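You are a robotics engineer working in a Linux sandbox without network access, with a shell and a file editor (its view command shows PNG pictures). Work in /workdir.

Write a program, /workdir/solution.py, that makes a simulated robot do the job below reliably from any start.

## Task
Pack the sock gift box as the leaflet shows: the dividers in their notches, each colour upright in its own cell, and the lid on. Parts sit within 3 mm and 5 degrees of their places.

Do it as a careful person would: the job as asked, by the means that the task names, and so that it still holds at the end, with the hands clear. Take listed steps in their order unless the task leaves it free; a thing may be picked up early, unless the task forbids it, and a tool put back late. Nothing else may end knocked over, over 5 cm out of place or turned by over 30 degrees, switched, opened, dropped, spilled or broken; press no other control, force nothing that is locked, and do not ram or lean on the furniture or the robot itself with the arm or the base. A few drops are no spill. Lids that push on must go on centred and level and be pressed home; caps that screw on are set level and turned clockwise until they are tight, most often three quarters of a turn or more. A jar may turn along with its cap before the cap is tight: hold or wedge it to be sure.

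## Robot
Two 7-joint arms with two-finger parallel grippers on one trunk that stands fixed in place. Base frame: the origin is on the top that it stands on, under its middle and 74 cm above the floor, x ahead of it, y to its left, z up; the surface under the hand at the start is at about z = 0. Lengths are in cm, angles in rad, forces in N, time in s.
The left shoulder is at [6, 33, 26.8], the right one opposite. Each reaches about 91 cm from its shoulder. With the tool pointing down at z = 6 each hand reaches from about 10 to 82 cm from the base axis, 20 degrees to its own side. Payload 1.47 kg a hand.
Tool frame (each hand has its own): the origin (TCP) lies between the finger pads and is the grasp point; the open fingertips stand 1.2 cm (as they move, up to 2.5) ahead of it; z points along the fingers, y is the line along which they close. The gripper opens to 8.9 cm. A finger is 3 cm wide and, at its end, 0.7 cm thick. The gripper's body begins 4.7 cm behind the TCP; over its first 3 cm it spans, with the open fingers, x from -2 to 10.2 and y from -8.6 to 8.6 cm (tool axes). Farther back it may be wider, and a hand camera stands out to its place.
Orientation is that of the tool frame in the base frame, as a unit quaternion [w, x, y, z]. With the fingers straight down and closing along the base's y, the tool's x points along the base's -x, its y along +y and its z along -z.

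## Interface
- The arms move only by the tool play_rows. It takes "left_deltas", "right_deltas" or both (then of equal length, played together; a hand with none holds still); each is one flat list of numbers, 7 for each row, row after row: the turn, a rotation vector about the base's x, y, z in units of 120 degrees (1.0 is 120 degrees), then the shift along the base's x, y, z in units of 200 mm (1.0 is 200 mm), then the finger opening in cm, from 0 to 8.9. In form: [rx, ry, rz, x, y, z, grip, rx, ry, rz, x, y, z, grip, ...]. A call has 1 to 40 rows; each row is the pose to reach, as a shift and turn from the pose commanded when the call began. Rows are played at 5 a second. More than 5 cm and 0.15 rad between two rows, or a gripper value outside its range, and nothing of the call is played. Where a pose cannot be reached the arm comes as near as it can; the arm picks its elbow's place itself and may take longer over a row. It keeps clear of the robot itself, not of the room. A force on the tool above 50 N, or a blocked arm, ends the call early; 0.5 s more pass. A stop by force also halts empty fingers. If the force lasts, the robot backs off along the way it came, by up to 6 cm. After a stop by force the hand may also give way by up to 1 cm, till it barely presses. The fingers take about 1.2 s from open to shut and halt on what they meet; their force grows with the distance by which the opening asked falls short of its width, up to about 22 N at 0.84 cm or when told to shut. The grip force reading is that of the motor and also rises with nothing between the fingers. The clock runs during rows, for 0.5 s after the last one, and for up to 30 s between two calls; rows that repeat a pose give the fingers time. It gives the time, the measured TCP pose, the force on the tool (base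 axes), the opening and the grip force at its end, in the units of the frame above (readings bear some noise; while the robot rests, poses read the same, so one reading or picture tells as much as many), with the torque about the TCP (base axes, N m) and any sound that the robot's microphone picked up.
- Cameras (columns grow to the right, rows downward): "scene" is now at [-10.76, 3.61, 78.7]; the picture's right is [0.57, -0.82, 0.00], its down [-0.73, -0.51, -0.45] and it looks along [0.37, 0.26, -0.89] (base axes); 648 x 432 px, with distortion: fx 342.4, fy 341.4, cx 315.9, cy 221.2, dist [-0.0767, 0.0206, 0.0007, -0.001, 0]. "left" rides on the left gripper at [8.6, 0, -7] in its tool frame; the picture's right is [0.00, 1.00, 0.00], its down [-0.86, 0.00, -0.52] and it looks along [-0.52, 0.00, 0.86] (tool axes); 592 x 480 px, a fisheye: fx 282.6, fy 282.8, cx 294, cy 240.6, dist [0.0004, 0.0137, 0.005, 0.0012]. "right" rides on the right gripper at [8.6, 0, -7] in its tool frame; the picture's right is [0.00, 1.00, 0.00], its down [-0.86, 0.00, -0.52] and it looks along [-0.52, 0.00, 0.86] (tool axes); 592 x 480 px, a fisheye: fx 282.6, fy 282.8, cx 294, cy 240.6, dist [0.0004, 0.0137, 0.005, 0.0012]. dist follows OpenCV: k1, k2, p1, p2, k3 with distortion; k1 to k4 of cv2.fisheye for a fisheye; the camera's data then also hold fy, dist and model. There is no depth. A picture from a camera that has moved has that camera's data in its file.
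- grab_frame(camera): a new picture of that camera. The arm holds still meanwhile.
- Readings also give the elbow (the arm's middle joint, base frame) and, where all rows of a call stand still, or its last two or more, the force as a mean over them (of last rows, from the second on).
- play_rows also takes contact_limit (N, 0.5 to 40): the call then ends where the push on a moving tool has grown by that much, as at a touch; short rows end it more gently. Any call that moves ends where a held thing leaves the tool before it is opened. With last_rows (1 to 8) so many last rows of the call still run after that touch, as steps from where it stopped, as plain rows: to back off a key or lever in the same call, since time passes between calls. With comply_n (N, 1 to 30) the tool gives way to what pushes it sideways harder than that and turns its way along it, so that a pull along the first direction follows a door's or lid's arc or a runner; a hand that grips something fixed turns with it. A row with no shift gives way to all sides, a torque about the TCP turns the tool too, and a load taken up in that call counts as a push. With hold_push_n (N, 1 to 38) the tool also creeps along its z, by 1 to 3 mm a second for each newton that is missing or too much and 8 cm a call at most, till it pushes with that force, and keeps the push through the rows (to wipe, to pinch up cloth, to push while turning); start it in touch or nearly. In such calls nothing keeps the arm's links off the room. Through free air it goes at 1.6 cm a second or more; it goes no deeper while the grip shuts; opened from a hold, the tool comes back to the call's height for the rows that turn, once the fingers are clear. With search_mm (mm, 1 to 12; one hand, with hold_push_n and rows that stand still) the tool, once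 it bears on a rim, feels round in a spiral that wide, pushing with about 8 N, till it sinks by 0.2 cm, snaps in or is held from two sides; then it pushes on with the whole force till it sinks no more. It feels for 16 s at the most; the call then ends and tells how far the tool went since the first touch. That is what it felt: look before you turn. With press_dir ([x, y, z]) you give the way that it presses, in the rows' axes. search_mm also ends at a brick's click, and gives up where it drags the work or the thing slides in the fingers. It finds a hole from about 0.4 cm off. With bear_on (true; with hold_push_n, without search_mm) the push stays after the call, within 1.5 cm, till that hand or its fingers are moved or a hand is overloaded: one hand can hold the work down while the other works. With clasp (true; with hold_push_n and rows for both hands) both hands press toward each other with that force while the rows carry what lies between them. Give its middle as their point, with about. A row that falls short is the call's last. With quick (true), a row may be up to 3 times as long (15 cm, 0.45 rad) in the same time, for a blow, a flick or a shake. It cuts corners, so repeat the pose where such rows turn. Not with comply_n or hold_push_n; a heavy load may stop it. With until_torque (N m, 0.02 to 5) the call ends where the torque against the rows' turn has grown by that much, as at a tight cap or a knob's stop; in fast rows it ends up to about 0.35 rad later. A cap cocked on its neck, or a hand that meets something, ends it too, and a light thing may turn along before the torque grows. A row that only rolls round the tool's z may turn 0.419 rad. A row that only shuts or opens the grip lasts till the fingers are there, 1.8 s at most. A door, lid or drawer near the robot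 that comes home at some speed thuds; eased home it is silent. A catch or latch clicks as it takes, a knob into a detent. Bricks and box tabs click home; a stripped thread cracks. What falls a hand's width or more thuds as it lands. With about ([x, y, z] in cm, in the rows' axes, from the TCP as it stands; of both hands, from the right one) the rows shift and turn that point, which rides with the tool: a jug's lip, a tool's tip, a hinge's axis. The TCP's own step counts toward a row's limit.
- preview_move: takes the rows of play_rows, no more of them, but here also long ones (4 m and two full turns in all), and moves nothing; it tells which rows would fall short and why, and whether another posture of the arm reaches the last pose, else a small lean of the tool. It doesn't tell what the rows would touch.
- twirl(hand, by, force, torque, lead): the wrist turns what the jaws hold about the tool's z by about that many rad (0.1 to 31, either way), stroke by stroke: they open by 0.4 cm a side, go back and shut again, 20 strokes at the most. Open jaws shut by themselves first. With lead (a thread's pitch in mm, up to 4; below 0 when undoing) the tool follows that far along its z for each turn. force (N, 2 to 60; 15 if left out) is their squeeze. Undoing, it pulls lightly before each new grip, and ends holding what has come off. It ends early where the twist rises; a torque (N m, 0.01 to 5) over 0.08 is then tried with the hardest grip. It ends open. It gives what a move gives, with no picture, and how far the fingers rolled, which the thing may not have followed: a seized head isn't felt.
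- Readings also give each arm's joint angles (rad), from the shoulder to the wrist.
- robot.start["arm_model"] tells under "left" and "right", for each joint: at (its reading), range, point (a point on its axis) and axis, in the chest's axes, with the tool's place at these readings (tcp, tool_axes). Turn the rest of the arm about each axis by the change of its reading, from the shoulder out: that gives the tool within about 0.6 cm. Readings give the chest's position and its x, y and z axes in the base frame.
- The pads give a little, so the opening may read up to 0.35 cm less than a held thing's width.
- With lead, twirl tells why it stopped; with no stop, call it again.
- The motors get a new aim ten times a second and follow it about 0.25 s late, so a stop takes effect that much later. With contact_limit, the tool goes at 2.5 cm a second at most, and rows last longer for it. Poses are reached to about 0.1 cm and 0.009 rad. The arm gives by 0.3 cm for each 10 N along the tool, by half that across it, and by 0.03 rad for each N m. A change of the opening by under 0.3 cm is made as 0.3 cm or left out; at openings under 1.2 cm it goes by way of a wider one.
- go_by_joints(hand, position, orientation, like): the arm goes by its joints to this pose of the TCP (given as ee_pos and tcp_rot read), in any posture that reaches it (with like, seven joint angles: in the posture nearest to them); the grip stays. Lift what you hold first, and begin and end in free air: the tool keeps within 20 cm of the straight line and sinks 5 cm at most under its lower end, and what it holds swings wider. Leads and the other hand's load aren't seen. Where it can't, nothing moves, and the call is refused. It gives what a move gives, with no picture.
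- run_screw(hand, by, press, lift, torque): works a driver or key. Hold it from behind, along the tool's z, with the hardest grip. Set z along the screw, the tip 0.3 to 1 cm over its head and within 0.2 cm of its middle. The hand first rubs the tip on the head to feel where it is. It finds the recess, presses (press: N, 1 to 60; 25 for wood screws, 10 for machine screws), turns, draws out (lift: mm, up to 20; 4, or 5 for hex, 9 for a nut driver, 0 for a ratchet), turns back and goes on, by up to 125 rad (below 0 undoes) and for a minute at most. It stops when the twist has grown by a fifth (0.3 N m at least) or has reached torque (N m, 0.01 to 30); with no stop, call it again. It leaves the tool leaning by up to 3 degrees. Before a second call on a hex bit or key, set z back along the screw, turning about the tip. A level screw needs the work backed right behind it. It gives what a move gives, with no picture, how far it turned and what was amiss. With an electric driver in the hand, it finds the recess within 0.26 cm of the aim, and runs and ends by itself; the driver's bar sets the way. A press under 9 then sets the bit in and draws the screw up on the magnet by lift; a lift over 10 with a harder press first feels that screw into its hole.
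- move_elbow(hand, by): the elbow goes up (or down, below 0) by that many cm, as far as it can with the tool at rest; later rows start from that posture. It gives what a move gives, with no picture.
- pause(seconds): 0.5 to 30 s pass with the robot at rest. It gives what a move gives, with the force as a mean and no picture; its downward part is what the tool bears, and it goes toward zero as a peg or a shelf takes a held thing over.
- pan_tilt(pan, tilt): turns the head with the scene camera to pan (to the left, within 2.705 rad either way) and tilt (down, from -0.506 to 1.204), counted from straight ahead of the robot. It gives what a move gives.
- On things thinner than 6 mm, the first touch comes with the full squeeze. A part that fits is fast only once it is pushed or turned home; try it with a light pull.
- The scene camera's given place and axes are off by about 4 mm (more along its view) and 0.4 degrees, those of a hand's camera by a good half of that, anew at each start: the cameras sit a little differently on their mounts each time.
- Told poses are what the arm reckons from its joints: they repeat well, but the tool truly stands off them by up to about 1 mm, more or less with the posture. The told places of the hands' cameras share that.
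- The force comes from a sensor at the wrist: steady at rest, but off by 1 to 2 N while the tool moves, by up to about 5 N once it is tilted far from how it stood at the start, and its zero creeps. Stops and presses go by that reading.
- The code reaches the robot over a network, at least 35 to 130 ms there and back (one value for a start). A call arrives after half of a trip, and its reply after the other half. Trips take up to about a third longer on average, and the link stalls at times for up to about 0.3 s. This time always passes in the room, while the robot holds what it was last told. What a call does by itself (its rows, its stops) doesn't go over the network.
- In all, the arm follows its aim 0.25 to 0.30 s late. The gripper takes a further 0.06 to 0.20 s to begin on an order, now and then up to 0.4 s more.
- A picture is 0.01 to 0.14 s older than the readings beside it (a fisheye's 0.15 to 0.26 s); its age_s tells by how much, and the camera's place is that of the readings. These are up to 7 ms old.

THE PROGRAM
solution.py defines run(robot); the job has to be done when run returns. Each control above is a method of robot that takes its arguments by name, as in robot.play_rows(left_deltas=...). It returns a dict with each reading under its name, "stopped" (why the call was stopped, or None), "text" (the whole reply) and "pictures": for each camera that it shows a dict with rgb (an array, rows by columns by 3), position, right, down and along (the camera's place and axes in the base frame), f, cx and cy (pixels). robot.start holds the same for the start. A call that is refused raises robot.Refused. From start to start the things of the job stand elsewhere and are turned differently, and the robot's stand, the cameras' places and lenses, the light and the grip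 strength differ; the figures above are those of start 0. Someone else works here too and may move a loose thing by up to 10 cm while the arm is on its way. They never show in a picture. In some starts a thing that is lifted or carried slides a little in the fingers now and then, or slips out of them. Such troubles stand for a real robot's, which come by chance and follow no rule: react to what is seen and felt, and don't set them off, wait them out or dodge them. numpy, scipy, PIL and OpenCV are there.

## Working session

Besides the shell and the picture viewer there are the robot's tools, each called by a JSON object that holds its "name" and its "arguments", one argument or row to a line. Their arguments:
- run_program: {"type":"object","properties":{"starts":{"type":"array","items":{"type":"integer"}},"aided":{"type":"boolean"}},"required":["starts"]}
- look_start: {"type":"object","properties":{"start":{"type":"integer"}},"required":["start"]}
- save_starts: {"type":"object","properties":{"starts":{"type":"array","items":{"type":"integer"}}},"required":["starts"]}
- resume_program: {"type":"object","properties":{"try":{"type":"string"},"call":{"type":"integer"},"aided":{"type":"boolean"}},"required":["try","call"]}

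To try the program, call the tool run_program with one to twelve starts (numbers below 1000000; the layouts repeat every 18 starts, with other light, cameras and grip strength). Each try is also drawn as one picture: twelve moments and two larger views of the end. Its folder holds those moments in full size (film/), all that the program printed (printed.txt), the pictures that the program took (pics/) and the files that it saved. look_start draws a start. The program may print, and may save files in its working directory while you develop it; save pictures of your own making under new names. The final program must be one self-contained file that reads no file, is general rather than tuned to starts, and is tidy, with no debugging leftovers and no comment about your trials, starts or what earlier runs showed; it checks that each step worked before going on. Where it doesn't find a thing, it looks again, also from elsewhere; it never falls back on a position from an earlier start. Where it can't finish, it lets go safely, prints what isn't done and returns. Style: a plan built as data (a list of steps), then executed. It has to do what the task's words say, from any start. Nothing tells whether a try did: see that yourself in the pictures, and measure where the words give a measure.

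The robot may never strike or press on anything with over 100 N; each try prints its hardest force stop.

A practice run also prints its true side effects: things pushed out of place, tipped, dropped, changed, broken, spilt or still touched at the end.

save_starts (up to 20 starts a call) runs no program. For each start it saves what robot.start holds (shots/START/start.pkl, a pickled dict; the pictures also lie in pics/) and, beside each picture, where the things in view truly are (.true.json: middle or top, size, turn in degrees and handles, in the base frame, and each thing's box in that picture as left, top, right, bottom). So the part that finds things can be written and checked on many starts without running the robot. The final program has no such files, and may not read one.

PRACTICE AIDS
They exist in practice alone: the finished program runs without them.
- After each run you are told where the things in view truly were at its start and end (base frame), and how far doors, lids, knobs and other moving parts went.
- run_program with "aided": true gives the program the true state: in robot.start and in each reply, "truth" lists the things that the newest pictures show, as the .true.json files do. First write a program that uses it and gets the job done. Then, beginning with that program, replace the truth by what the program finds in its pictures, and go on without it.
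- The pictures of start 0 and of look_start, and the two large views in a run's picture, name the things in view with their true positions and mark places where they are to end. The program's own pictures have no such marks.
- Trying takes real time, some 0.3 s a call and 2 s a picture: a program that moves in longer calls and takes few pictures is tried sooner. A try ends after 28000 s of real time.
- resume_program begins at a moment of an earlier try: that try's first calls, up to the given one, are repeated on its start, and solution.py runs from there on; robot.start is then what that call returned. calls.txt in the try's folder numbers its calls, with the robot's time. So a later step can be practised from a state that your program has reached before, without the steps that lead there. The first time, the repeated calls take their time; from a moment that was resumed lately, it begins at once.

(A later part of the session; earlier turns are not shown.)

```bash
        if isinstance(part, Divider) and part.fallen(start):
            return part.HEIGHT + 1.2
        return part.release if self.box.holds(start) and not part.fallen(start) else part.opening

    def ways(self, part, arm, start, spot):
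        """All ways for that arm from a start to a spot, or else to the seat."""
        solids, goal = self.solids(part), self.box.pose @ part.seat if spot is None else spot

        def holds(T, grip, opening):
            tools = [(T @ turn @ grip, turn) for turn in part.turns]
            costs = [self.cost(arm, tool, opening, solids) for tool, _ in tools]
            return [(cost + 2 * (np.pi - tilt_of(tool)), arm.polar(tool)[3], turn)
                    for cost, (tool, turn) in zip(costs, tools) if cost < np.inf]

        for cost, grip in part.grips if spot is None else part.spare_grips:
            picks, puts = holds(start, grip, self.opening_for(part, start)), holds(goal, grip, part.release)
            for (cost_1, twist_1, turn_1), (cost_2, twist_2, turn_2) in itertools.product(picks, puts):
                yield Way(cost + cost_1 + cost_2 + 0.1 * abs(twist_1 - twist_2), arm, turn_1 @ grip, turn_2 @ turn_1.T, spot)

    def best_way(self, part, start, spot=None):
        """The easiest way that the robot itself reckons it can go, or None."""
        ways = sorted((way for arm in self.arms_for(part) for way in self.ways(part, arm, start, spot)), key=lambda way: way.cost)
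        while ways:
            best, arm = ways[0], ways[0].arm
            pick, put = start @ best.grip, self.goal(part, best) @ best.grip
            if not arm.reaches(*arm.over(pick, CLEAR)):
                ways = [way for way in ways if way.arm is not arm or not turned_alike(way.grip, best.grip)]
            elif not arm.reaches(*arm.over(pick, CLEAR), raised(pick, 8), raised(put, 8), put):
                ways = [way for way in ways if way.arm is not arm or not turned_alike(way.turn @ way.grip, best.turn @ best.grip)]
            else:
                note(part.name, arm.name, "cost %.1f" % best.cost, "relay" if spot is not None else "")
                return best
        return None

    def free_spots(self, part):
        """Places on the table with room for a roll, the roomiest and nearest to the box first."""
        places = level_grid(1, (27, 18), (16, 34), 1).reshape(-1, 3)
        room = clearance(places, self.others(part) + [self.box.solid()])
        merit = np.minimum(room, 6) - 0.05 * np.linalg.norm(places - (self.box.pose @ flat(20, 0))[:3, 3], axis=1)
        for _ in range(10):
            best = np.where(room > 3.3, merit, -np.inf).argmax()
            if room[best] > 3.3:
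                yield flat(*places[best, :2])
            room[np.linalg.norm(places - places[best], axis=1) < 5] = 0

    def choose(self, part):
        """A way to the seat. Failing that, a roll goes by a free spot, and a fallen divider is lifted to be stood up."""
        way = None if part.fallen(part.pose) else self.best_way(part, part.pose)
        if isinstance(part, Divider) and part.fallen(part.pose):
            way = self.best_way(part, part.pose, raised(part.pose, 8))
        for spot in self.free_spots(part) if way is None and isinstance(part, Roll) else ():
            way = self.best_way(part, spot) and self.best_way(part, part.pose, spot)
            if way:
                break
        if way is None:
            part.lose(part.pose)
            raise Trouble(f"no arm reaches the {part.name} and its place")
        return way

    # Moving a part

    def pick(self, part, way):
        """Takes the part and lifts it."""
        arm, stands = way.arm, part.pose
        part.lose(stands)
        arm.opening = self.opening_for(part, stands)
        lookout = raised(backed(stands @ way.grip, 2.5), 3.5)
        arm.travel(lookout, max(13, lookout[2, 3]))
        if not part.fallen(stands):
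            self.post_watcher(part)
            seen = part.refine(arm.look(), stands)
            if seen is None or apart(seen, stands)[0] > 3:
                raise Trouble(f"the {part.name} is not where it was")
            stands = min((seen @ turn for turn in part.turns), key=lambda T: apart(T, stands)[1])
        tool, by_edges = stands @ way.grip, isinstance(part, Divider) and part.fallen(stands)
        arm.move(raised(backed(tool, 2.5), 2.5))
        if arm.move(backed(tool, 2.5), step=0.5, touch=5):
            arm.move(backed(tool, -0.7 * by_edges), step=0.25 if by_edges else 0.5, touch=2 if by_edges else 5)
        if arm.aim[2, 3] > tool[2, 3] + 0.4:
            raise Trouble(f"the fingers met something on the way to the {part.name}")
        if by_edges:
            arm.move(raised(arm.aim, 0.15))
        elif way.spot is None:
            seen = part.at_grip(arm.look(), stands)
            if seen is None or apart(seen, stands)[0] > 0.25: note("  at grip", None if seen is None else (inverse(stands) @ seen)[:3, 3])
            if seen is None or apart(seen, stands)[0] > 0.6:
                raise Trouble(f"the {part.name} is not between the fingers")
            stands = seen
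        arm.grip(part, part.HEIGHT if by_edges else part.width)
        held = inverse(arm.aim) @ stands
        way.source, way.held, self.way = arm.aim, pose((0, -(held @ way.grip)[1, 3], 0)) @ held, way
        if not arm.move(raised(arm.aim, 1.5), raised(arm.aim, 7.8), step=1):
            raise Trouble(f"the {part.name} could not be lifted")

    def hover(self, part, way):
        """Brings the part over its seat. Gives its pose in the tool's frame, seen together with the box."""
        arm, held = way.arm, way.held
        for _ in range(4):
            end = self.goal(part, way) @ inverse(held)
            far = np.linalg.norm((end - arm.aim)[:2, 3]) > 2
            arm.travel(raised(end, part.approach), end[2, 3] + 7.4 if far else 0)
            found = part.in_hand(self.views_of_seat(arm, part), arm.tool @ way.held, arm.tool)
            if found is None: note("  IN HAND: none")
            else: note.in_hand(part, arm, found, way.held)
            held = held if found is None else inverse(arm.tool) @ found
            shift, turn = apart(self.goal(part, way) @ inverse(held), end)
            if shift < 0.5 and turn < 0.03:
                break
        return held

    def lower(self, part, way, held, nudge):
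        """Lowers the part along its entry and pushes it home. Tells whether it got there."""
        arm, poses = way.arm, part.entry(way.grip)
        entry = [self.goal(part, way) @ flat(*nudge) @ T @ inverse(held) for T in poses]
        end = raised(entry[-1], -poses[-1][2, 3])
        if not arm.move(entry[0], step=0.6, touch=5):
            note("  STOPPED early", arm.tool[2, 3] - end[2, 3])
            return False
        for T in entry[1:]:
            if not any(arm.move(T, step=0.18, touch=push) for push in part.pushes):
                note("  STOPPED in entry", arm.tool[:3, 3] - T[:3, 3], arm.tool[2, 3] - end[2, 3])
                return False
        for push in part.pushes:
            arm.move(raised(end, -0.6), step=0.18, touch=push)
            if arm.tool[2, 3] - end[2, 3] > 0.2: note("  STOPPED %.2f" % (arm.tool[2, 3] - end[2, 3]), nudge, push)
        return arm.tool[2, 3] - end[2, 3] < 0.3

    def put_in(self, part, way):
        for nudge in part.nudges:
            if self.lower(part, way, self.hover(part, way), nudge):
                part.lose(self.goal(part, way))
                way.arm.let_go(part.release)
                way.arm.rise(way.arm.aim[2, 3] + 7)
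                return
        raise Trouble(f"the {part.name} does not go in")

    @staticmethod
    def set_down(arm, tool):
        """Lowers what the hand holds at that pose of the tool until it bears, and lets it go."""
        arm.travel(raised(tool, 7.8), tool[2, 3] + 7.8)
        arm.move(raised(tool, 2.5), step=0.6, touch=4) and arm.move(raised(tool, -1), step=0.2, touch=4)
        arm.let_go(arm.width + 1.5)
        arm.rise(arm.aim[2, 3] + 9)

    def relay(self, part, way):
        self.set_down(way.arm, self.goal(part, way) @ inverse(way.held))
        part.pose = way.spot

    @staticmethod
    def pass_on(part, giver, taker, tool):
        """The taker comes along its fingers to that pose and takes the divider by its faces."""
        taker.opening = 3.5
        taker.travel(backed(tool, 6), tool[2, 3])
        if not taker.move(tool, step=0.5, touch=4):
            raise Trouble(f"the hands met while passing the {part.name}")
        taker.grip(part, part.width)
        giver.let_go(giver.width + 2)
        giver.move(backed(giver.aim, 6), step=1)

    def stand_up(self, part, way):
        """The right hand takes a divider that the left holds flat by its end, and turns it upright for the left."""
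        left, right = self.arms
        self.make_way(left)
        upright, by_end = EXCHANGE @ flat(part.length / 2, 0, -part.HEIGHT / 2), EXCHANGE @ tool_down(0, 0, 0, np.pi, -np.pi / 2)
        rolls = [[EXCHANGE @ pose(turn=(roll * share, 0, 0)) @ inverse(EXCHANGE) for share in np.linspace(1, 0, 7)]
                 for roll in (np.pi / 2, -np.pi / 2)]
        options = [(roll, roll[0] @ upright @ turn @ inverse(way.held)) for roll in rolls for turn in part.turns]
        roll, tool = max(options, key=lambda option: option[1][:3, 0] @ EXCHANGE[:3, 0] - option[1][2, 2])
        left.travel(tool, tool[2, 3])
        self.pass_on(part, left, right, roll[0] @ by_end)
        right.move(*(T @ by_end for T in roll))
        self.right.holding = None
        ways = [way for way in self.ways(part, left, upright, None) if way.grip[0, 0] > 0.99 and way.grip[0, 3] >= 0]
        self.right.holding = part
        if not ways:
            raise Trouble(f"the left arm does not reach the {part.name}'s seat")
        way = min(ways, key=lambda way: way.cost)
        self.pass_on(part, right, left, upright @ way.grip)
        way.source, way.held, self.way = self.way.source, inverse(way.grip), way
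        right.go_to_rest()

    # The steps

    def pack(self, part):
        """Moves the part until it is seen to sit in its seat."""
        for _ in range(5):
            if not any(arm.holding for arm in self.arms):
                if self.sits(part):
                    return self.box.contents.append(part)
                self.locate(part)
                self.pick(part, self.choose(part))
            move = self.put_in if self.way.spot is None else self.stand_up if isinstance(part, Divider) else self.relay
            move(part, self.way)
        raise Trouble(f"the {part.name} does not sit right")

    def recheck(self):
        """Looks once more at all rolls before the lid goes on, and packs again what has been disturbed."""
        self.make_way(self.left)
        self.left.opening = 0
        self.left.travel(self.left.above(self.box.pose[:3, 3], 19, 0))
        view = self.left.look()
        self.see_box(view)
        for part in [part for part in self.box.contents if isinstance(part, Roll)]:
            seat = self.box.pose @ part.seat
            found = part.refine(view, seat)
            note.check(part, seat, found)
            if found is None or apart(found, seat)[0] > 0.25:
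                note("RECHECK", part.name)
                self.box.contents.remove(part)
                part.lose(seat)
        for part in self.loose():
            if isinstance(part, Roll):
                self.pack(part)

    def back_off(self, for_good=False):
        """Takes the arms to their rest. A part is kept in hand through one trouble; else it is put back."""
        self.robot.pause(seconds=1.5)
        for arm in self.arms:
            arm.move(arm.aim)
            if arm.opening == 0 and arm.width > 0.15:
                part, carrier = arm.holding, arm is self.way.arm
                self.way.troubles += 1
                if for_good or not part or not carrier or self.way.troubles > 1:
                    self.set_down(arm, self.way.source if carrier else raised(arm.aim, -8))
                    if part:
                        part.lose(arm.aim)
            arm.rise(19)
        self.make_way()

    def attempt(self, action, *arguments):
        """Does one step, several times if need be. Gives None, or what kept it from being done."""
        reason = None
        for _ in range(6):
            try:
                if reason:
                    self.back_off()
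                action(*arguments)
                return None
            except (Trouble, self.robot.Refused) as trouble:
                note("TROUBLE", trouble)
                reason = str(trouble)
        return reason


ROWS = {0.5: ("red", "orange", "yellow", "green"), -0.5: ("white", "blue", "pink", "purple")}


def run(robot):
    parts = [Divider("long divider", flat(0, 0, FLOOR), 23.5)]
    parts += [Divider("short divider", flat(x * PITCH, 0, FLOOR, np.pi / 2), 11.9) for x in (1, 0, -1)]
    parts += [Roll(colour, flat((k - 1.5) * PITCH, y * PITCH, FLOOR)) for y, row in ROWS.items() for k, colour in enumerate(row)]
    lid = Lid("lid", flat(0, 0, SHOULDER))
    packer = Packer(robot, parts + [lid])
    note.packer = packer
    plan = [(packer.get_ready,), (packer.find_box,), (packer.calibrate, packer.right), (packer.calibrate, packer.left), (packer.survey,)]
    plan += [(packer.pack, part) for part in parts] + [(packer.recheck,), (packer.pack, lid), (packer.survey,)]
    for step in plan:
        if packer.attempt(*step):
            note("FAILED", step[0].__name__, [getattr(a, "name", "") for a in step[1:]])
            print("FAILED")
            packer.attempt(packer.back_off, True)
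            break
E
python - <<'E'
def sub(f,a,b,n=1):
    s=open(f).read(); assert a in s,(f,a); open(f,'w').write(s.replace(a,b,n))
f='/workdir/src/d_arm.py'
sub(f,'''    def strain(self''','''    def above(self, point, height, twist):
        """The pose over a point, or as near to it as the arm reaches with ease."""
        distance, direction = self.polar(tool_down(*point))[:2]
        distance = np.clip(distance, self.reach[0] + 7, self.reach[1] - 7)
        return self.from_polar([distance, direction, height, self.twist + twist, 0, 0])

    def strain(self''')
f='/workdir/src/z_dev.py'
s=open(f).read()
a=s.index('    def slip(s'); b=s.index('note = _Note()')
s=s[:a]+'''    def seek(s, p, part, views, site):
        T = [(t['centre'], t['yaw'], t['tilt']) for t in s.r.truth if part.name in t['name'] and np.linalg.norm(np.subtract(t['centre'], site)[:2]) < 25]
        P = part.pose
        s('  SEEK', part.name, site, None if P is None else (place(P, [0, 0, dict(Divider=1.9, Roll=3.1, Lid=3.2)[type(part).__name__]]), round(np.degrees(tilt_of(P)))), 'truth', T)
        s.seeks.append(dict(i=len(s.r._log) - 1, name=part.name, site=site, others=p.others(part), box=p.box.pose)); _pickle.dump(s.seeks, open('seeks.pkl', 'wb'))
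'''+s[b:]
s=s.replace("r = None; lines = []","r = None; lines = []; seeks = []; hook = None; limit = 900")
s=s.replace("""            try:
                rep = getattr(s._r, name)(**kw)
""","""            if len(s._log) > note.limit: raise SystemError('too many calls')
            try:
                rep = (note.hook and note.hook(s._r, name, kw)) or getattr(s._r, name)(**kw)
""")
s=s.replace("note.lines = []\n","note.lines = []; note.seeks = []\n")
open(f,'w').write(s)
E
sed -i 's/SLI|STOP|TROUBLE|MOVED|FAILED|none|None|lies|at grip|relay/SLI|STOP|TROUBLE|MOVED|FAILED|none|None|SEEK|seek|RECHECK|DROP|at grip|relay/' dev/n.sh; cat build.sh; sh build.sh && python -c "
import solution as s,numpy as np
np.set_printoptions(precision=2,suppress=True)
print(s.EXCHANGE@s.tool_down(0,0,0,np.pi,-np.pi/2))
d=s.Divider('d',np.eye(4),11.9); print(d.spare_grips[0][1], d.grips[0][1])"
```

```text
cat src/a_core.py src/b_fit.py src/c_parts.py src/d_arm.py src/e_pack.py $1 src/z_dev.py > solution.py
[[ 0.    0.91  0.41 29.5 ]
 [ 0.   -0.41  0.91 19.5 ]
 [ 1.    0.   -0.   17.  ]
 [ 0.    0.    0.    1.  ]]
[[-1.   0.   0.   0. ]
 [ 0.   0.   1.  -2.2]
 [-0.   1.  -0.   1.9]
 [ 0.   0.   0.   1. ]] [[-1.   0.   0.   2.9]
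 [ 0.   1.   0.   0. ]
 [-0.   0.  -1.   4.2]
 [ 0.   0.   0.   1. ]]
```

```bash
cd /workdir && wc -l src/*.py && cat src/a_core.py
```

```text
  228 src/a_core.py
  167 src/b_fit.py
  404 src/c_parts.py
  149 src/d_arm.py
  476 src/e_pack.py
   56 src/z_dev.py
 1480 total
import itertools

import cv2
import numpy as np
from scipy.spatial.transform import Rotation

# ---------------------------------------------------------------- geometry

X, Y, Z = np.eye(3)


def unit(v):
    return v / np.maximum(np.linalg.norm(v, axis=-1, keepdims=True), 1e-9)


def wrap(angle, period=2 * np.pi):
    return (angle + period / 2) % period - period / 2


def pose(shift=(0, 0, 0), turn=(0, 0, 0)):
    """A 4 x 4 pose from a shift and a rotation vector."""
    T = np.eye(4)
    T[:3, :3] = cv2.Rodrigues(np.array(turn, float))[0]
    T[:3, 3] = shift
    return T


def flat(x, y, z=0.0, yaw=0.0):
    return pose((x, y, z), (0, 0, yaw))


def inverse(T):
    return np.linalg.inv(T)


def place(T, points):
    return np.asarray(points, float) @ T[:3, :3].T + T[:3, 3]


def place_all(poses, points):
    """The points as each of many poses places them."""
    return points @ poses[:, :3, :3].transpose(0, 2, 1) + poses[:, None, :3, 3]


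def changed(T, frame, changes):
    """T shifted and turned in that frame by each row of `changes`."""
    steps = np.tile(np.eye(4), (len(changes), 1, 1))
    steps[:, :3, 3], steps[:, :3, :3] = changes[:, :3], Rotation.from_rotvec(changes[:, 3:]).as_matrix()
    return frame @ steps @ inverse(frame) @ T


def turn_of(T):
    return Rotation.from_matrix(T[:3, :3]).as_rotvec()


def yaw_of(T):
    return np.arctan2(T[1, 0], T[0, 0])


def tilt_of(T):
    """The angle between T's z axis and straight up."""
    return np.arccos(np.clip(T[2, 2], -1, 1))


def raised(T, by):
    return pose((0, 0, by)) @ T


def backed(T, by):
    return T @ pose((0, 0, -by))


def apart(A, B):
    """Distance (cm) and angle (rad) between two poses."""
    return np.linalg.norm(A[:3, 3] - B[:3, 3]), np.linalg.norm(turn_of(A @ inverse(B)))


def turned_alike(A, B):
    return (A[:3, :3] * B[:3, :3]).sum() > 1 + 2 * np.cos(0.4)


def between(A, B, share):
    change = inverse(A) @ B
    return A @ pose(share * change[:3, 3], share * turn_of(change))


def tool_down(x, y, z, heading=0.0, lean=0.0):
    """Fingers down; the hand camera looks along the heading, and the fingers lean that way."""
    return flat(x, y, z, heading) @ pose(turn=(0, np.pi - lean, 0))


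def level_grid(height, centre, half, step):
    """Points of a level plane; rows run along x, columns along y."""
    xs, ys = (c + step * np.arange(-round(h / step), round(h / step) + 1) for c, h in zip(centre, half))
    return np.stack(np.meshgrid(xs, ys, [height], indexing="ij"), -1)[:, :, 0]


# ------------------------------------------------------------ the hand (cm, tool frame)

WIDE = 8.9      # the widest opening
WRIST = 25.0    # how far the wrist lies behind the grasp point
CLEAR = 15.0    # at this height of the grasp point, the fingers and what they hold pass over all parts


def lattice(*axes):
    return np.array(list(itertools.product(*axes)), float)


def fingertip(opening):
    return 2.5 - 1.3 * (max(opening, 0) / WIDE) ** 2.5


def finger_pieces(opening):
    """Points on the convex pieces of both fingers: tip, shank and link."""
    tip, inner, across = fingertip(opening), opening / 2, (-1.5, 0, 1.5)
    pieces = [lattice(across, (inner, inner + 0.7), (tip, tip - 0.9, tip - 1.7)),
              lattice(across, (inner, inner + 1.15), (tip - 1.7, tip - 3.3, tip - 5)),
              np.vstack([lattice(across, (inner + 0.3, inner + 1.9), [tip - 4.5]),
                         lattice(across, (inner + 0.3, max(5.5, inner + 4)), [-4.7])])]
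    return [piece * [1, side, 1] for piece in pieces for side in (1, -1)]


HAND_BODY = np.vstack([lattice((-2, 2), (-8.6, -4, 0, 4, 8.6), (-4.7, -7.7)), lattice((6, 10.2), (-2.5, 2.5), (-4.7, -9)),
                       lattice((-4, 4), (-4, 4), (-10, -17, -WRIST))])


# ------------------------------------------------------------------ pictures


class Eye:
    """What is learnt about one camera: how it sits on its mount and how it shows the table."""

    def __init__(self):
        self.mount = np.zeros(6)
        self.table = None


class View:
    """One picture. Its colours are taken relative to the table's, which cancels light and colour cast."""

    def __init__(self, picture, eye, fingers=()):
        self.lens, self.eye, self.on_hand = picture, eye, picture["model"] == "fisheye"
        self.told = np.eye(4)
        axes = np.array([picture["right"], picture["down"], picture["along"]], float).T
        self.told[:3, :3] = Rotation.from_matrix(axes).as_matrix()
        self.told[:3, 3] = picture["position"]
        raw = cv2.GaussianBlur(picture["rgb"].astype(np.float32), (0, 0), 0.6) + 1
        self.shows = self._unhidden(raw.shape[:2], fingers)
        self.rgb = raw / self._table_colour(raw)
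        self.tone = self._tone(self.rgb)
        bright = np.log(self.rgb.sum(-1))
        self.relief = (bright - cv2.GaussianBlur(bright, (0, 0), 3)) * self.shows

    def _unhidden(self, shape, fingers):
        """1 where the picture shows the room, 0 where it shows the camera's own hand or the rim of its lens."""
        shows = np.ones(shape, np.float32)
        for piece in fingers:
            cv2.fillConvexPoly(shows, cv2.convexHull(np.int32(self.project(piece).round())), 0)
        if self.on_hand:
            rows, columns = np.indices(shape)
            shows[np.hypot(columns - self.lens["cx"], rows - self.lens["cy"]) > 1.08 * self.lens["f"]] = 0
            shows[rows > self.lens["cy"] + 0.6 * self.lens["f"]] = 0
        return cv2.erode(shows, np.ones((7, 7)), borderValue=0)

    @staticmethod
    def _tone(rgb):
        """Log ratios red : green and green : blue, and log brightness."""
        r, g, b = np.moveaxis(np.log(rgb), -1, 0)
        return np.stack([r - g, g - b, (r + g + b) / 3], -1)

    def _table_colour(self, raw):
        eye = self.eye
        seen = self.from_above(raw, 0, (28, 20), (26, 46), 0.5).reshape(-1, 3)
        seen = seen[seen.min(1) > 8]
        hue = self._tone(seen)[:, :2]
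        if eye.table is None:
            browns = np.arange(0.12, 0.6, 0.02)
            count = cv2.GaussianBlur(np.histogram2d(*hue.T, bins=[browns, browns])[0], (0, 0), 1)
            commonest = browns[list(np.unravel_index(count.argmax(), count.shape))] + 0.01
            eye.table = np.median(seen[np.abs(hue - commonest).max(1) < 0.05], 0)
        bare = seen[np.abs(hue - self._tone(eye.table)[:2]).max(1) < 0.06]
        gain = np.median(bare.sum(1)) / eye.table.sum() if len(bare) > 200 else 1.0
        return (eye.table * gain).astype(np.float32)

    def camera(self, mount=None):
        mount = self.eye.mount if mount is None else mount
        return self.told @ pose(mount[:3], mount[3:])

    def position(self):
        return self.camera()[:3, 3]

    def project(self, points, camera=None):
        camera = self.camera() if camera is None else camera
        x, y, z = np.moveaxis((points - camera[:3, 3]) @ camera[:3, :3], -1, 0)
        lens = self.lens
        k = lens["dist"]
        if lens["model"] == "fisheye":
            r = np.maximum(np.hypot(x, y), 1e-9)
            t = np.minimum(np.arctan2(r, z), 1.5)
            s = t * (1 + t ** 2 * (k[0] + t ** 2 * (k[1] + t ** 2 * (k[2] + t ** 2 * k[3])))) / r
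            u, v = x * s, y * s
        else:
            a, b = x / np.maximum(z, 1e-3), y / np.maximum(z, 1e-3)
            r2 = np.minimum(a * a + b * b, 3.0)
            s = 1 + r2 * (k[0] + r2 * (k[1] + r2 * k[4]))
            u = a * s + 2 * k[2] * a * b + k[3] * (r2 + 2 * a * a)
            v = b * s + k[2] * (r2 + 2 * b * b) + 2 * k[3] * a * b
        return np.stack([lens["f"] * u + lens["cx"], lens["fy"] * v + lens["cy"]], -1)

    @staticmethod
    def sample(image, pixels):
        grid = np.clip(pixels, -9, 2000).astype(np.float32)
        grid = grid.reshape(-1, pixels.shape[-2], 2)
        out = cv2.remap(image, grid, None, cv2.INTER_LINEAR)
        return out.reshape(pixels.shape[:-1] + image.shape[2:])

    def at(self, image, points):
        """The image's values where these points of the room show."""
        return self.sample(image, self.project(points))

    def from_above(self, image, height, centre, half, step):
        """The image laid onto the level plane at that height."""
        return self.at(image, level_grid(height, centre, half, step))

    def like(self, colour):
        """How well each pixel matches a colour, from 0 to 1."""
        mean, spread = TONES[colour]
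        return self.shows * np.exp(-(((self.tone - np.float32(mean)) / np.float32(spread)) ** 2).sum(-1) ** 2 / 4)
```

```bash
cd /workdir && cat src/b_fit.py
```

```text
# -------------------------------------------------- fitting outlines to pictures
# An outline is an array (n, 3, 3): points on edges, each with a neighbour along
# its edge and a neighbour just outside the face that the edge bounds.


def edge(a, b, outward, step=0.35):
    a, b = np.array(a, float), np.array(b, float)
    n = max(2, int(np.linalg.norm(b - a) / step))
    points = a + (np.arange(n)[:, None] + 0.5) / n * (b - a)
    return np.stack([points, points + 0.05 * unit(b - a), points + 0.05 * np.array(outward, float)], 1)


def strip(a, b, width, step=0.35):
    """Both long edges of a level strip."""
    a, b = np.array(a, float), np.array(b, float)
    side = np.cross(Z, unit(b - a))
    return np.concatenate([edge(a + s * width / 2 * side, b + s * width / 2 * side, s * side, step) for s in (1, -1)])


def crosswise(outline):
    """Which points lie on edges that do not run along x."""
    return np.abs(outline[:, 1, 0] - outline[:, 0, 0]) < 0.01


class Evidence:
    """An outline in one picture. `model(x)` gives the outline in the base frame and the camera's pose
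    for the unknowns x. The grey `field` falls across the edges, by `contrast` at least."""

    def __init__(self, view, field, model, contrast=0.12):
        self.view, self.field, self.model, self.contrast = view, field, model, contrast

    def seek(self, x, reach):
        """Looks for each edge within `reach` pixels of where x puts it."""
        at, along, out = np.moveaxis(self.view.project(*self.model(x)), 1, 0)
        along = unit(along - at)
        normal = along[:, ::-1] * [1, -1]
        self.normal = normal * np.where(((out - at) * normal).sum(1) < 0, -1, 1)[:, None]
        steps = np.arange(-reach - 1.5, reach + 1.6, 0.5)
        line = at[:, None] + steps[:, None] * self.normal[:, None]
        values = sum(self.view.sample(self.field, line + s * along[:, None]) for s in (-1, 0, 1)) / 3
        fall, steps = values[:, :-4] - values[:, 4:], steps[2:-2]
        peak = (fall[:, 1:-1] >= fall[:, :-2]) & (fall[:, 1:-1] > fall[:, 2:])
        strength = peak * np.minimum(fall[:, 1:-1], 4 * self.contrast)
        best = (strength / (1 + (steps[1:-1] / reach) ** 2)).argmax(1) + 1
        before, top, after = (fall[np.arange(len(at)), best + d] for d in (-1, 0, 1))
        offset = steps[best] + 0.25 * np.clip((after - before) / np.maximum(2 * top - before - after, 1e-6), -1, 1)
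        self.inside = self.view.sample(self.view.shows, at) > 0.5
        self.found = self.inside & (strength[np.arange(len(at)), best - 1] > self.contrast)
        self.marks = at + offset[:, None] * self.normal

    def misses(self, x):
        outline, camera = self.model(x)
        return ((self.view.project(outline[:, 0], camera) - self.marks) * self.normal).sum(1)

    def hits(self, x):
        return self.found & (np.abs(self.misses(x)) < 1.0)


def fit(evidence, spread, reaches=(7, 4, 2, 2), start=None):
    """The unknowns that lay all outlines onto their edges; `spread` is how far from zero each may well be."""
    spread = np.array(spread, float)
    x = np.zeros(len(spread)) if start is None else np.array(start, float)
    for reach in reaches:
        for e in evidence:
            e.seek(x, reach)
        found = np.concatenate([e.found for e in evidence])
        misses = lambda x: np.concatenate([e.misses(x) for e in evidence])[found]
        r = misses(x)
        slope = np.stack([(misses(x + d) - r) / 1e-4 for d in 1e-4 * np.eye(len(x))], 1)
        step = np.zeros(len(x))
        for scale in reach * np.array([0.6, 0.4, 0.3, 0.25, 0.25]):
            weighted = slope.T / (1 + ((r + slope @ step) / scale) ** 2) ** 2
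            step = -np.linalg.solve(weighted @ slope + np.diag(spread ** -2), weighted @ r + x / spread ** 2)
        x = x + step
    return x


def align(edges, views, guess, frame, spread, starts=((0,) * 6,)):
    """The pose near the guess that suits the pictures best, and how well they bear it out, from 0 to 1.

    The pose may shift and turn in `frame` by about `spread`. `edges(view, pose)` gives an outline and its field."""
    free = np.flatnonzero(spread)
    basis, spread = np.eye(6)[free], np.array(spread)[free]

    def moved(x):
        change = x @ basis
        return frame @ pose(change[:3], change[3:]) @ inverse(frame) @ guess

    def evidence_in(view, outline, field):
        return Evidence(view, field, lambda x: (place(moved(x), outline), view.camera()), 0.1)

    shown = [edges(view, guess) for view in views]
    evidence = [evidence_in(view, *both) for view, both in zip(views, shown)]
    across = np.concatenate([crosswise(outline) for outline, _ in shown])
    results = []
    for start in starts:
        x = fit(evidence, spread, (6, 4, 3, 2, 2), fit(evidence[:1], spread, (9, 5), basis @ start))
        hits, inside = np.concatenate([e.hits(x) for e in evidence]), np.concatenate([e.inside for e in evidence])
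        sides, ends = (hits[m].sum() / max(inside[m].sum(), least) for m, least in ((~across, 20), (across, 8)))
        results.append((sides + ends / 2, moved(x), min(sides, 2.2 * ends) if across.any() else sides))
    return max(results, key=lambda result: result[0])[1:]


def sweep(score, guess, frame, spans, steps):
    """The best pose and its score, on a grid of shifts and turns in that frame and then on finer ones round the best."""
    counts, steps = np.round(np.divide(spans, steps)), np.array(steps, float)
    for _ in range(3):
        poses = changed(guess, frame, lattice(*(step * np.arange(-n, n + 1) for n, step in zip(counts, steps))))
        scores = score(poses)
        guess, counts, steps = poses[scores.argmax()], np.minimum(counts, 3), steps / 2.5
    return guess, scores.max()


def evolve(score, poses, middle):
    """The best pose and its score, found by scattering ever closer round the best of a crowd of poses."""
    chance = np.random.default_rng(0)
    for reach in np.geomspace(0.8, 0.04, 14):
        best = poses[np.argsort(score(poses))[-40:]]
        changes = chance.normal(size=(800, 6)) * chance.random((800, 6)) * reach * [2, 1, 1, 0.8, 0.25, 0.25]
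        poses = np.concatenate([best, np.repeat(best, 20, 0) @ changed(np.eye(4), pose(middle), changes)])
    scores = score(poses)
    return poses[scores.argmax()], scores.max()


def search(layers, pattern, size, step, yaws):
    """Best match of a pattern in images laid out by View.from_above: (score, dx, dy, yaw).

    `pattern(u, v)` gives, for each image, its weights at points of its own frame within `size` of its middle."""
    axis = step * np.arange(-round(size / step), round(size / step) + 1)
    gx, gy = np.meshgrid(axis, axis, indexing="ij")
    best = (-np.inf, 0, 0, 0)
    for yaw in yaws:
        c, s = np.cos(yaw), np.sin(yaw)
        score = sum(cv2.filter2D(np.float32(layer), -1, np.float32(kernel), borderType=cv2.BORDER_CONSTANT)
                    for layer, kernel in zip(layers, pattern(c * gx + s * gy, c * gy - s * gx)))
        i, j = np.unravel_index(score.argmax(), score.shape)
        if score[i, j] > best[0]:
            best = (float(score[i, j]), (i - score.shape[0] // 2) * step, (j - score.shape[1] // 2) * step, yaw)
    return best


def share(mask):
    """Weights that take the mean over a mask."""
    return mask / max(mask.sum(), 1e-6)


def off_rectangle(u, v, half_u, half_v):
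    """Distance outside a rectangle, negative inside."""
    du, dv = np.abs(u) - half_u, np.abs(v) - half_v
    return np.hypot(np.maximum(du, 0), np.maximum(dv, 0)) + np.minimum(np.maximum(du, dv), 0)


def likeness(samples, reference):
    """Correlation of each set of samples (points by channels) with the reference."""
    a, b = (s - s.mean(-2, keepdims=True) for s in (samples, reference))
    return (a * b).sum((-1, -2)) / np.sqrt((a * a).sum((-1, -2)) * (b * b).sum((-1, -2)) + 1e-6)


def thin_lines(view, field, height, area, step):
    """Where the field stands out in lines up to about 6 mm wide, seen from above."""
    fine = view.from_above(field, height, *area, step / 3)
    lines = cv2.morphologyEx(fine, cv2.MORPH_TOPHAT, cv2.getStructuringElement(cv2.MORPH_ELLIPSE, (9, 9)))
    lines = cv2.dilate(np.clip(lines / 0.45, 0, 1), np.ones((3, 3)))
    shape = level_grid(height, *area, step).shape
    return cv2.resize(lines, (shape[1], shape[0]), interpolation=cv2.INTER_AREA)
```

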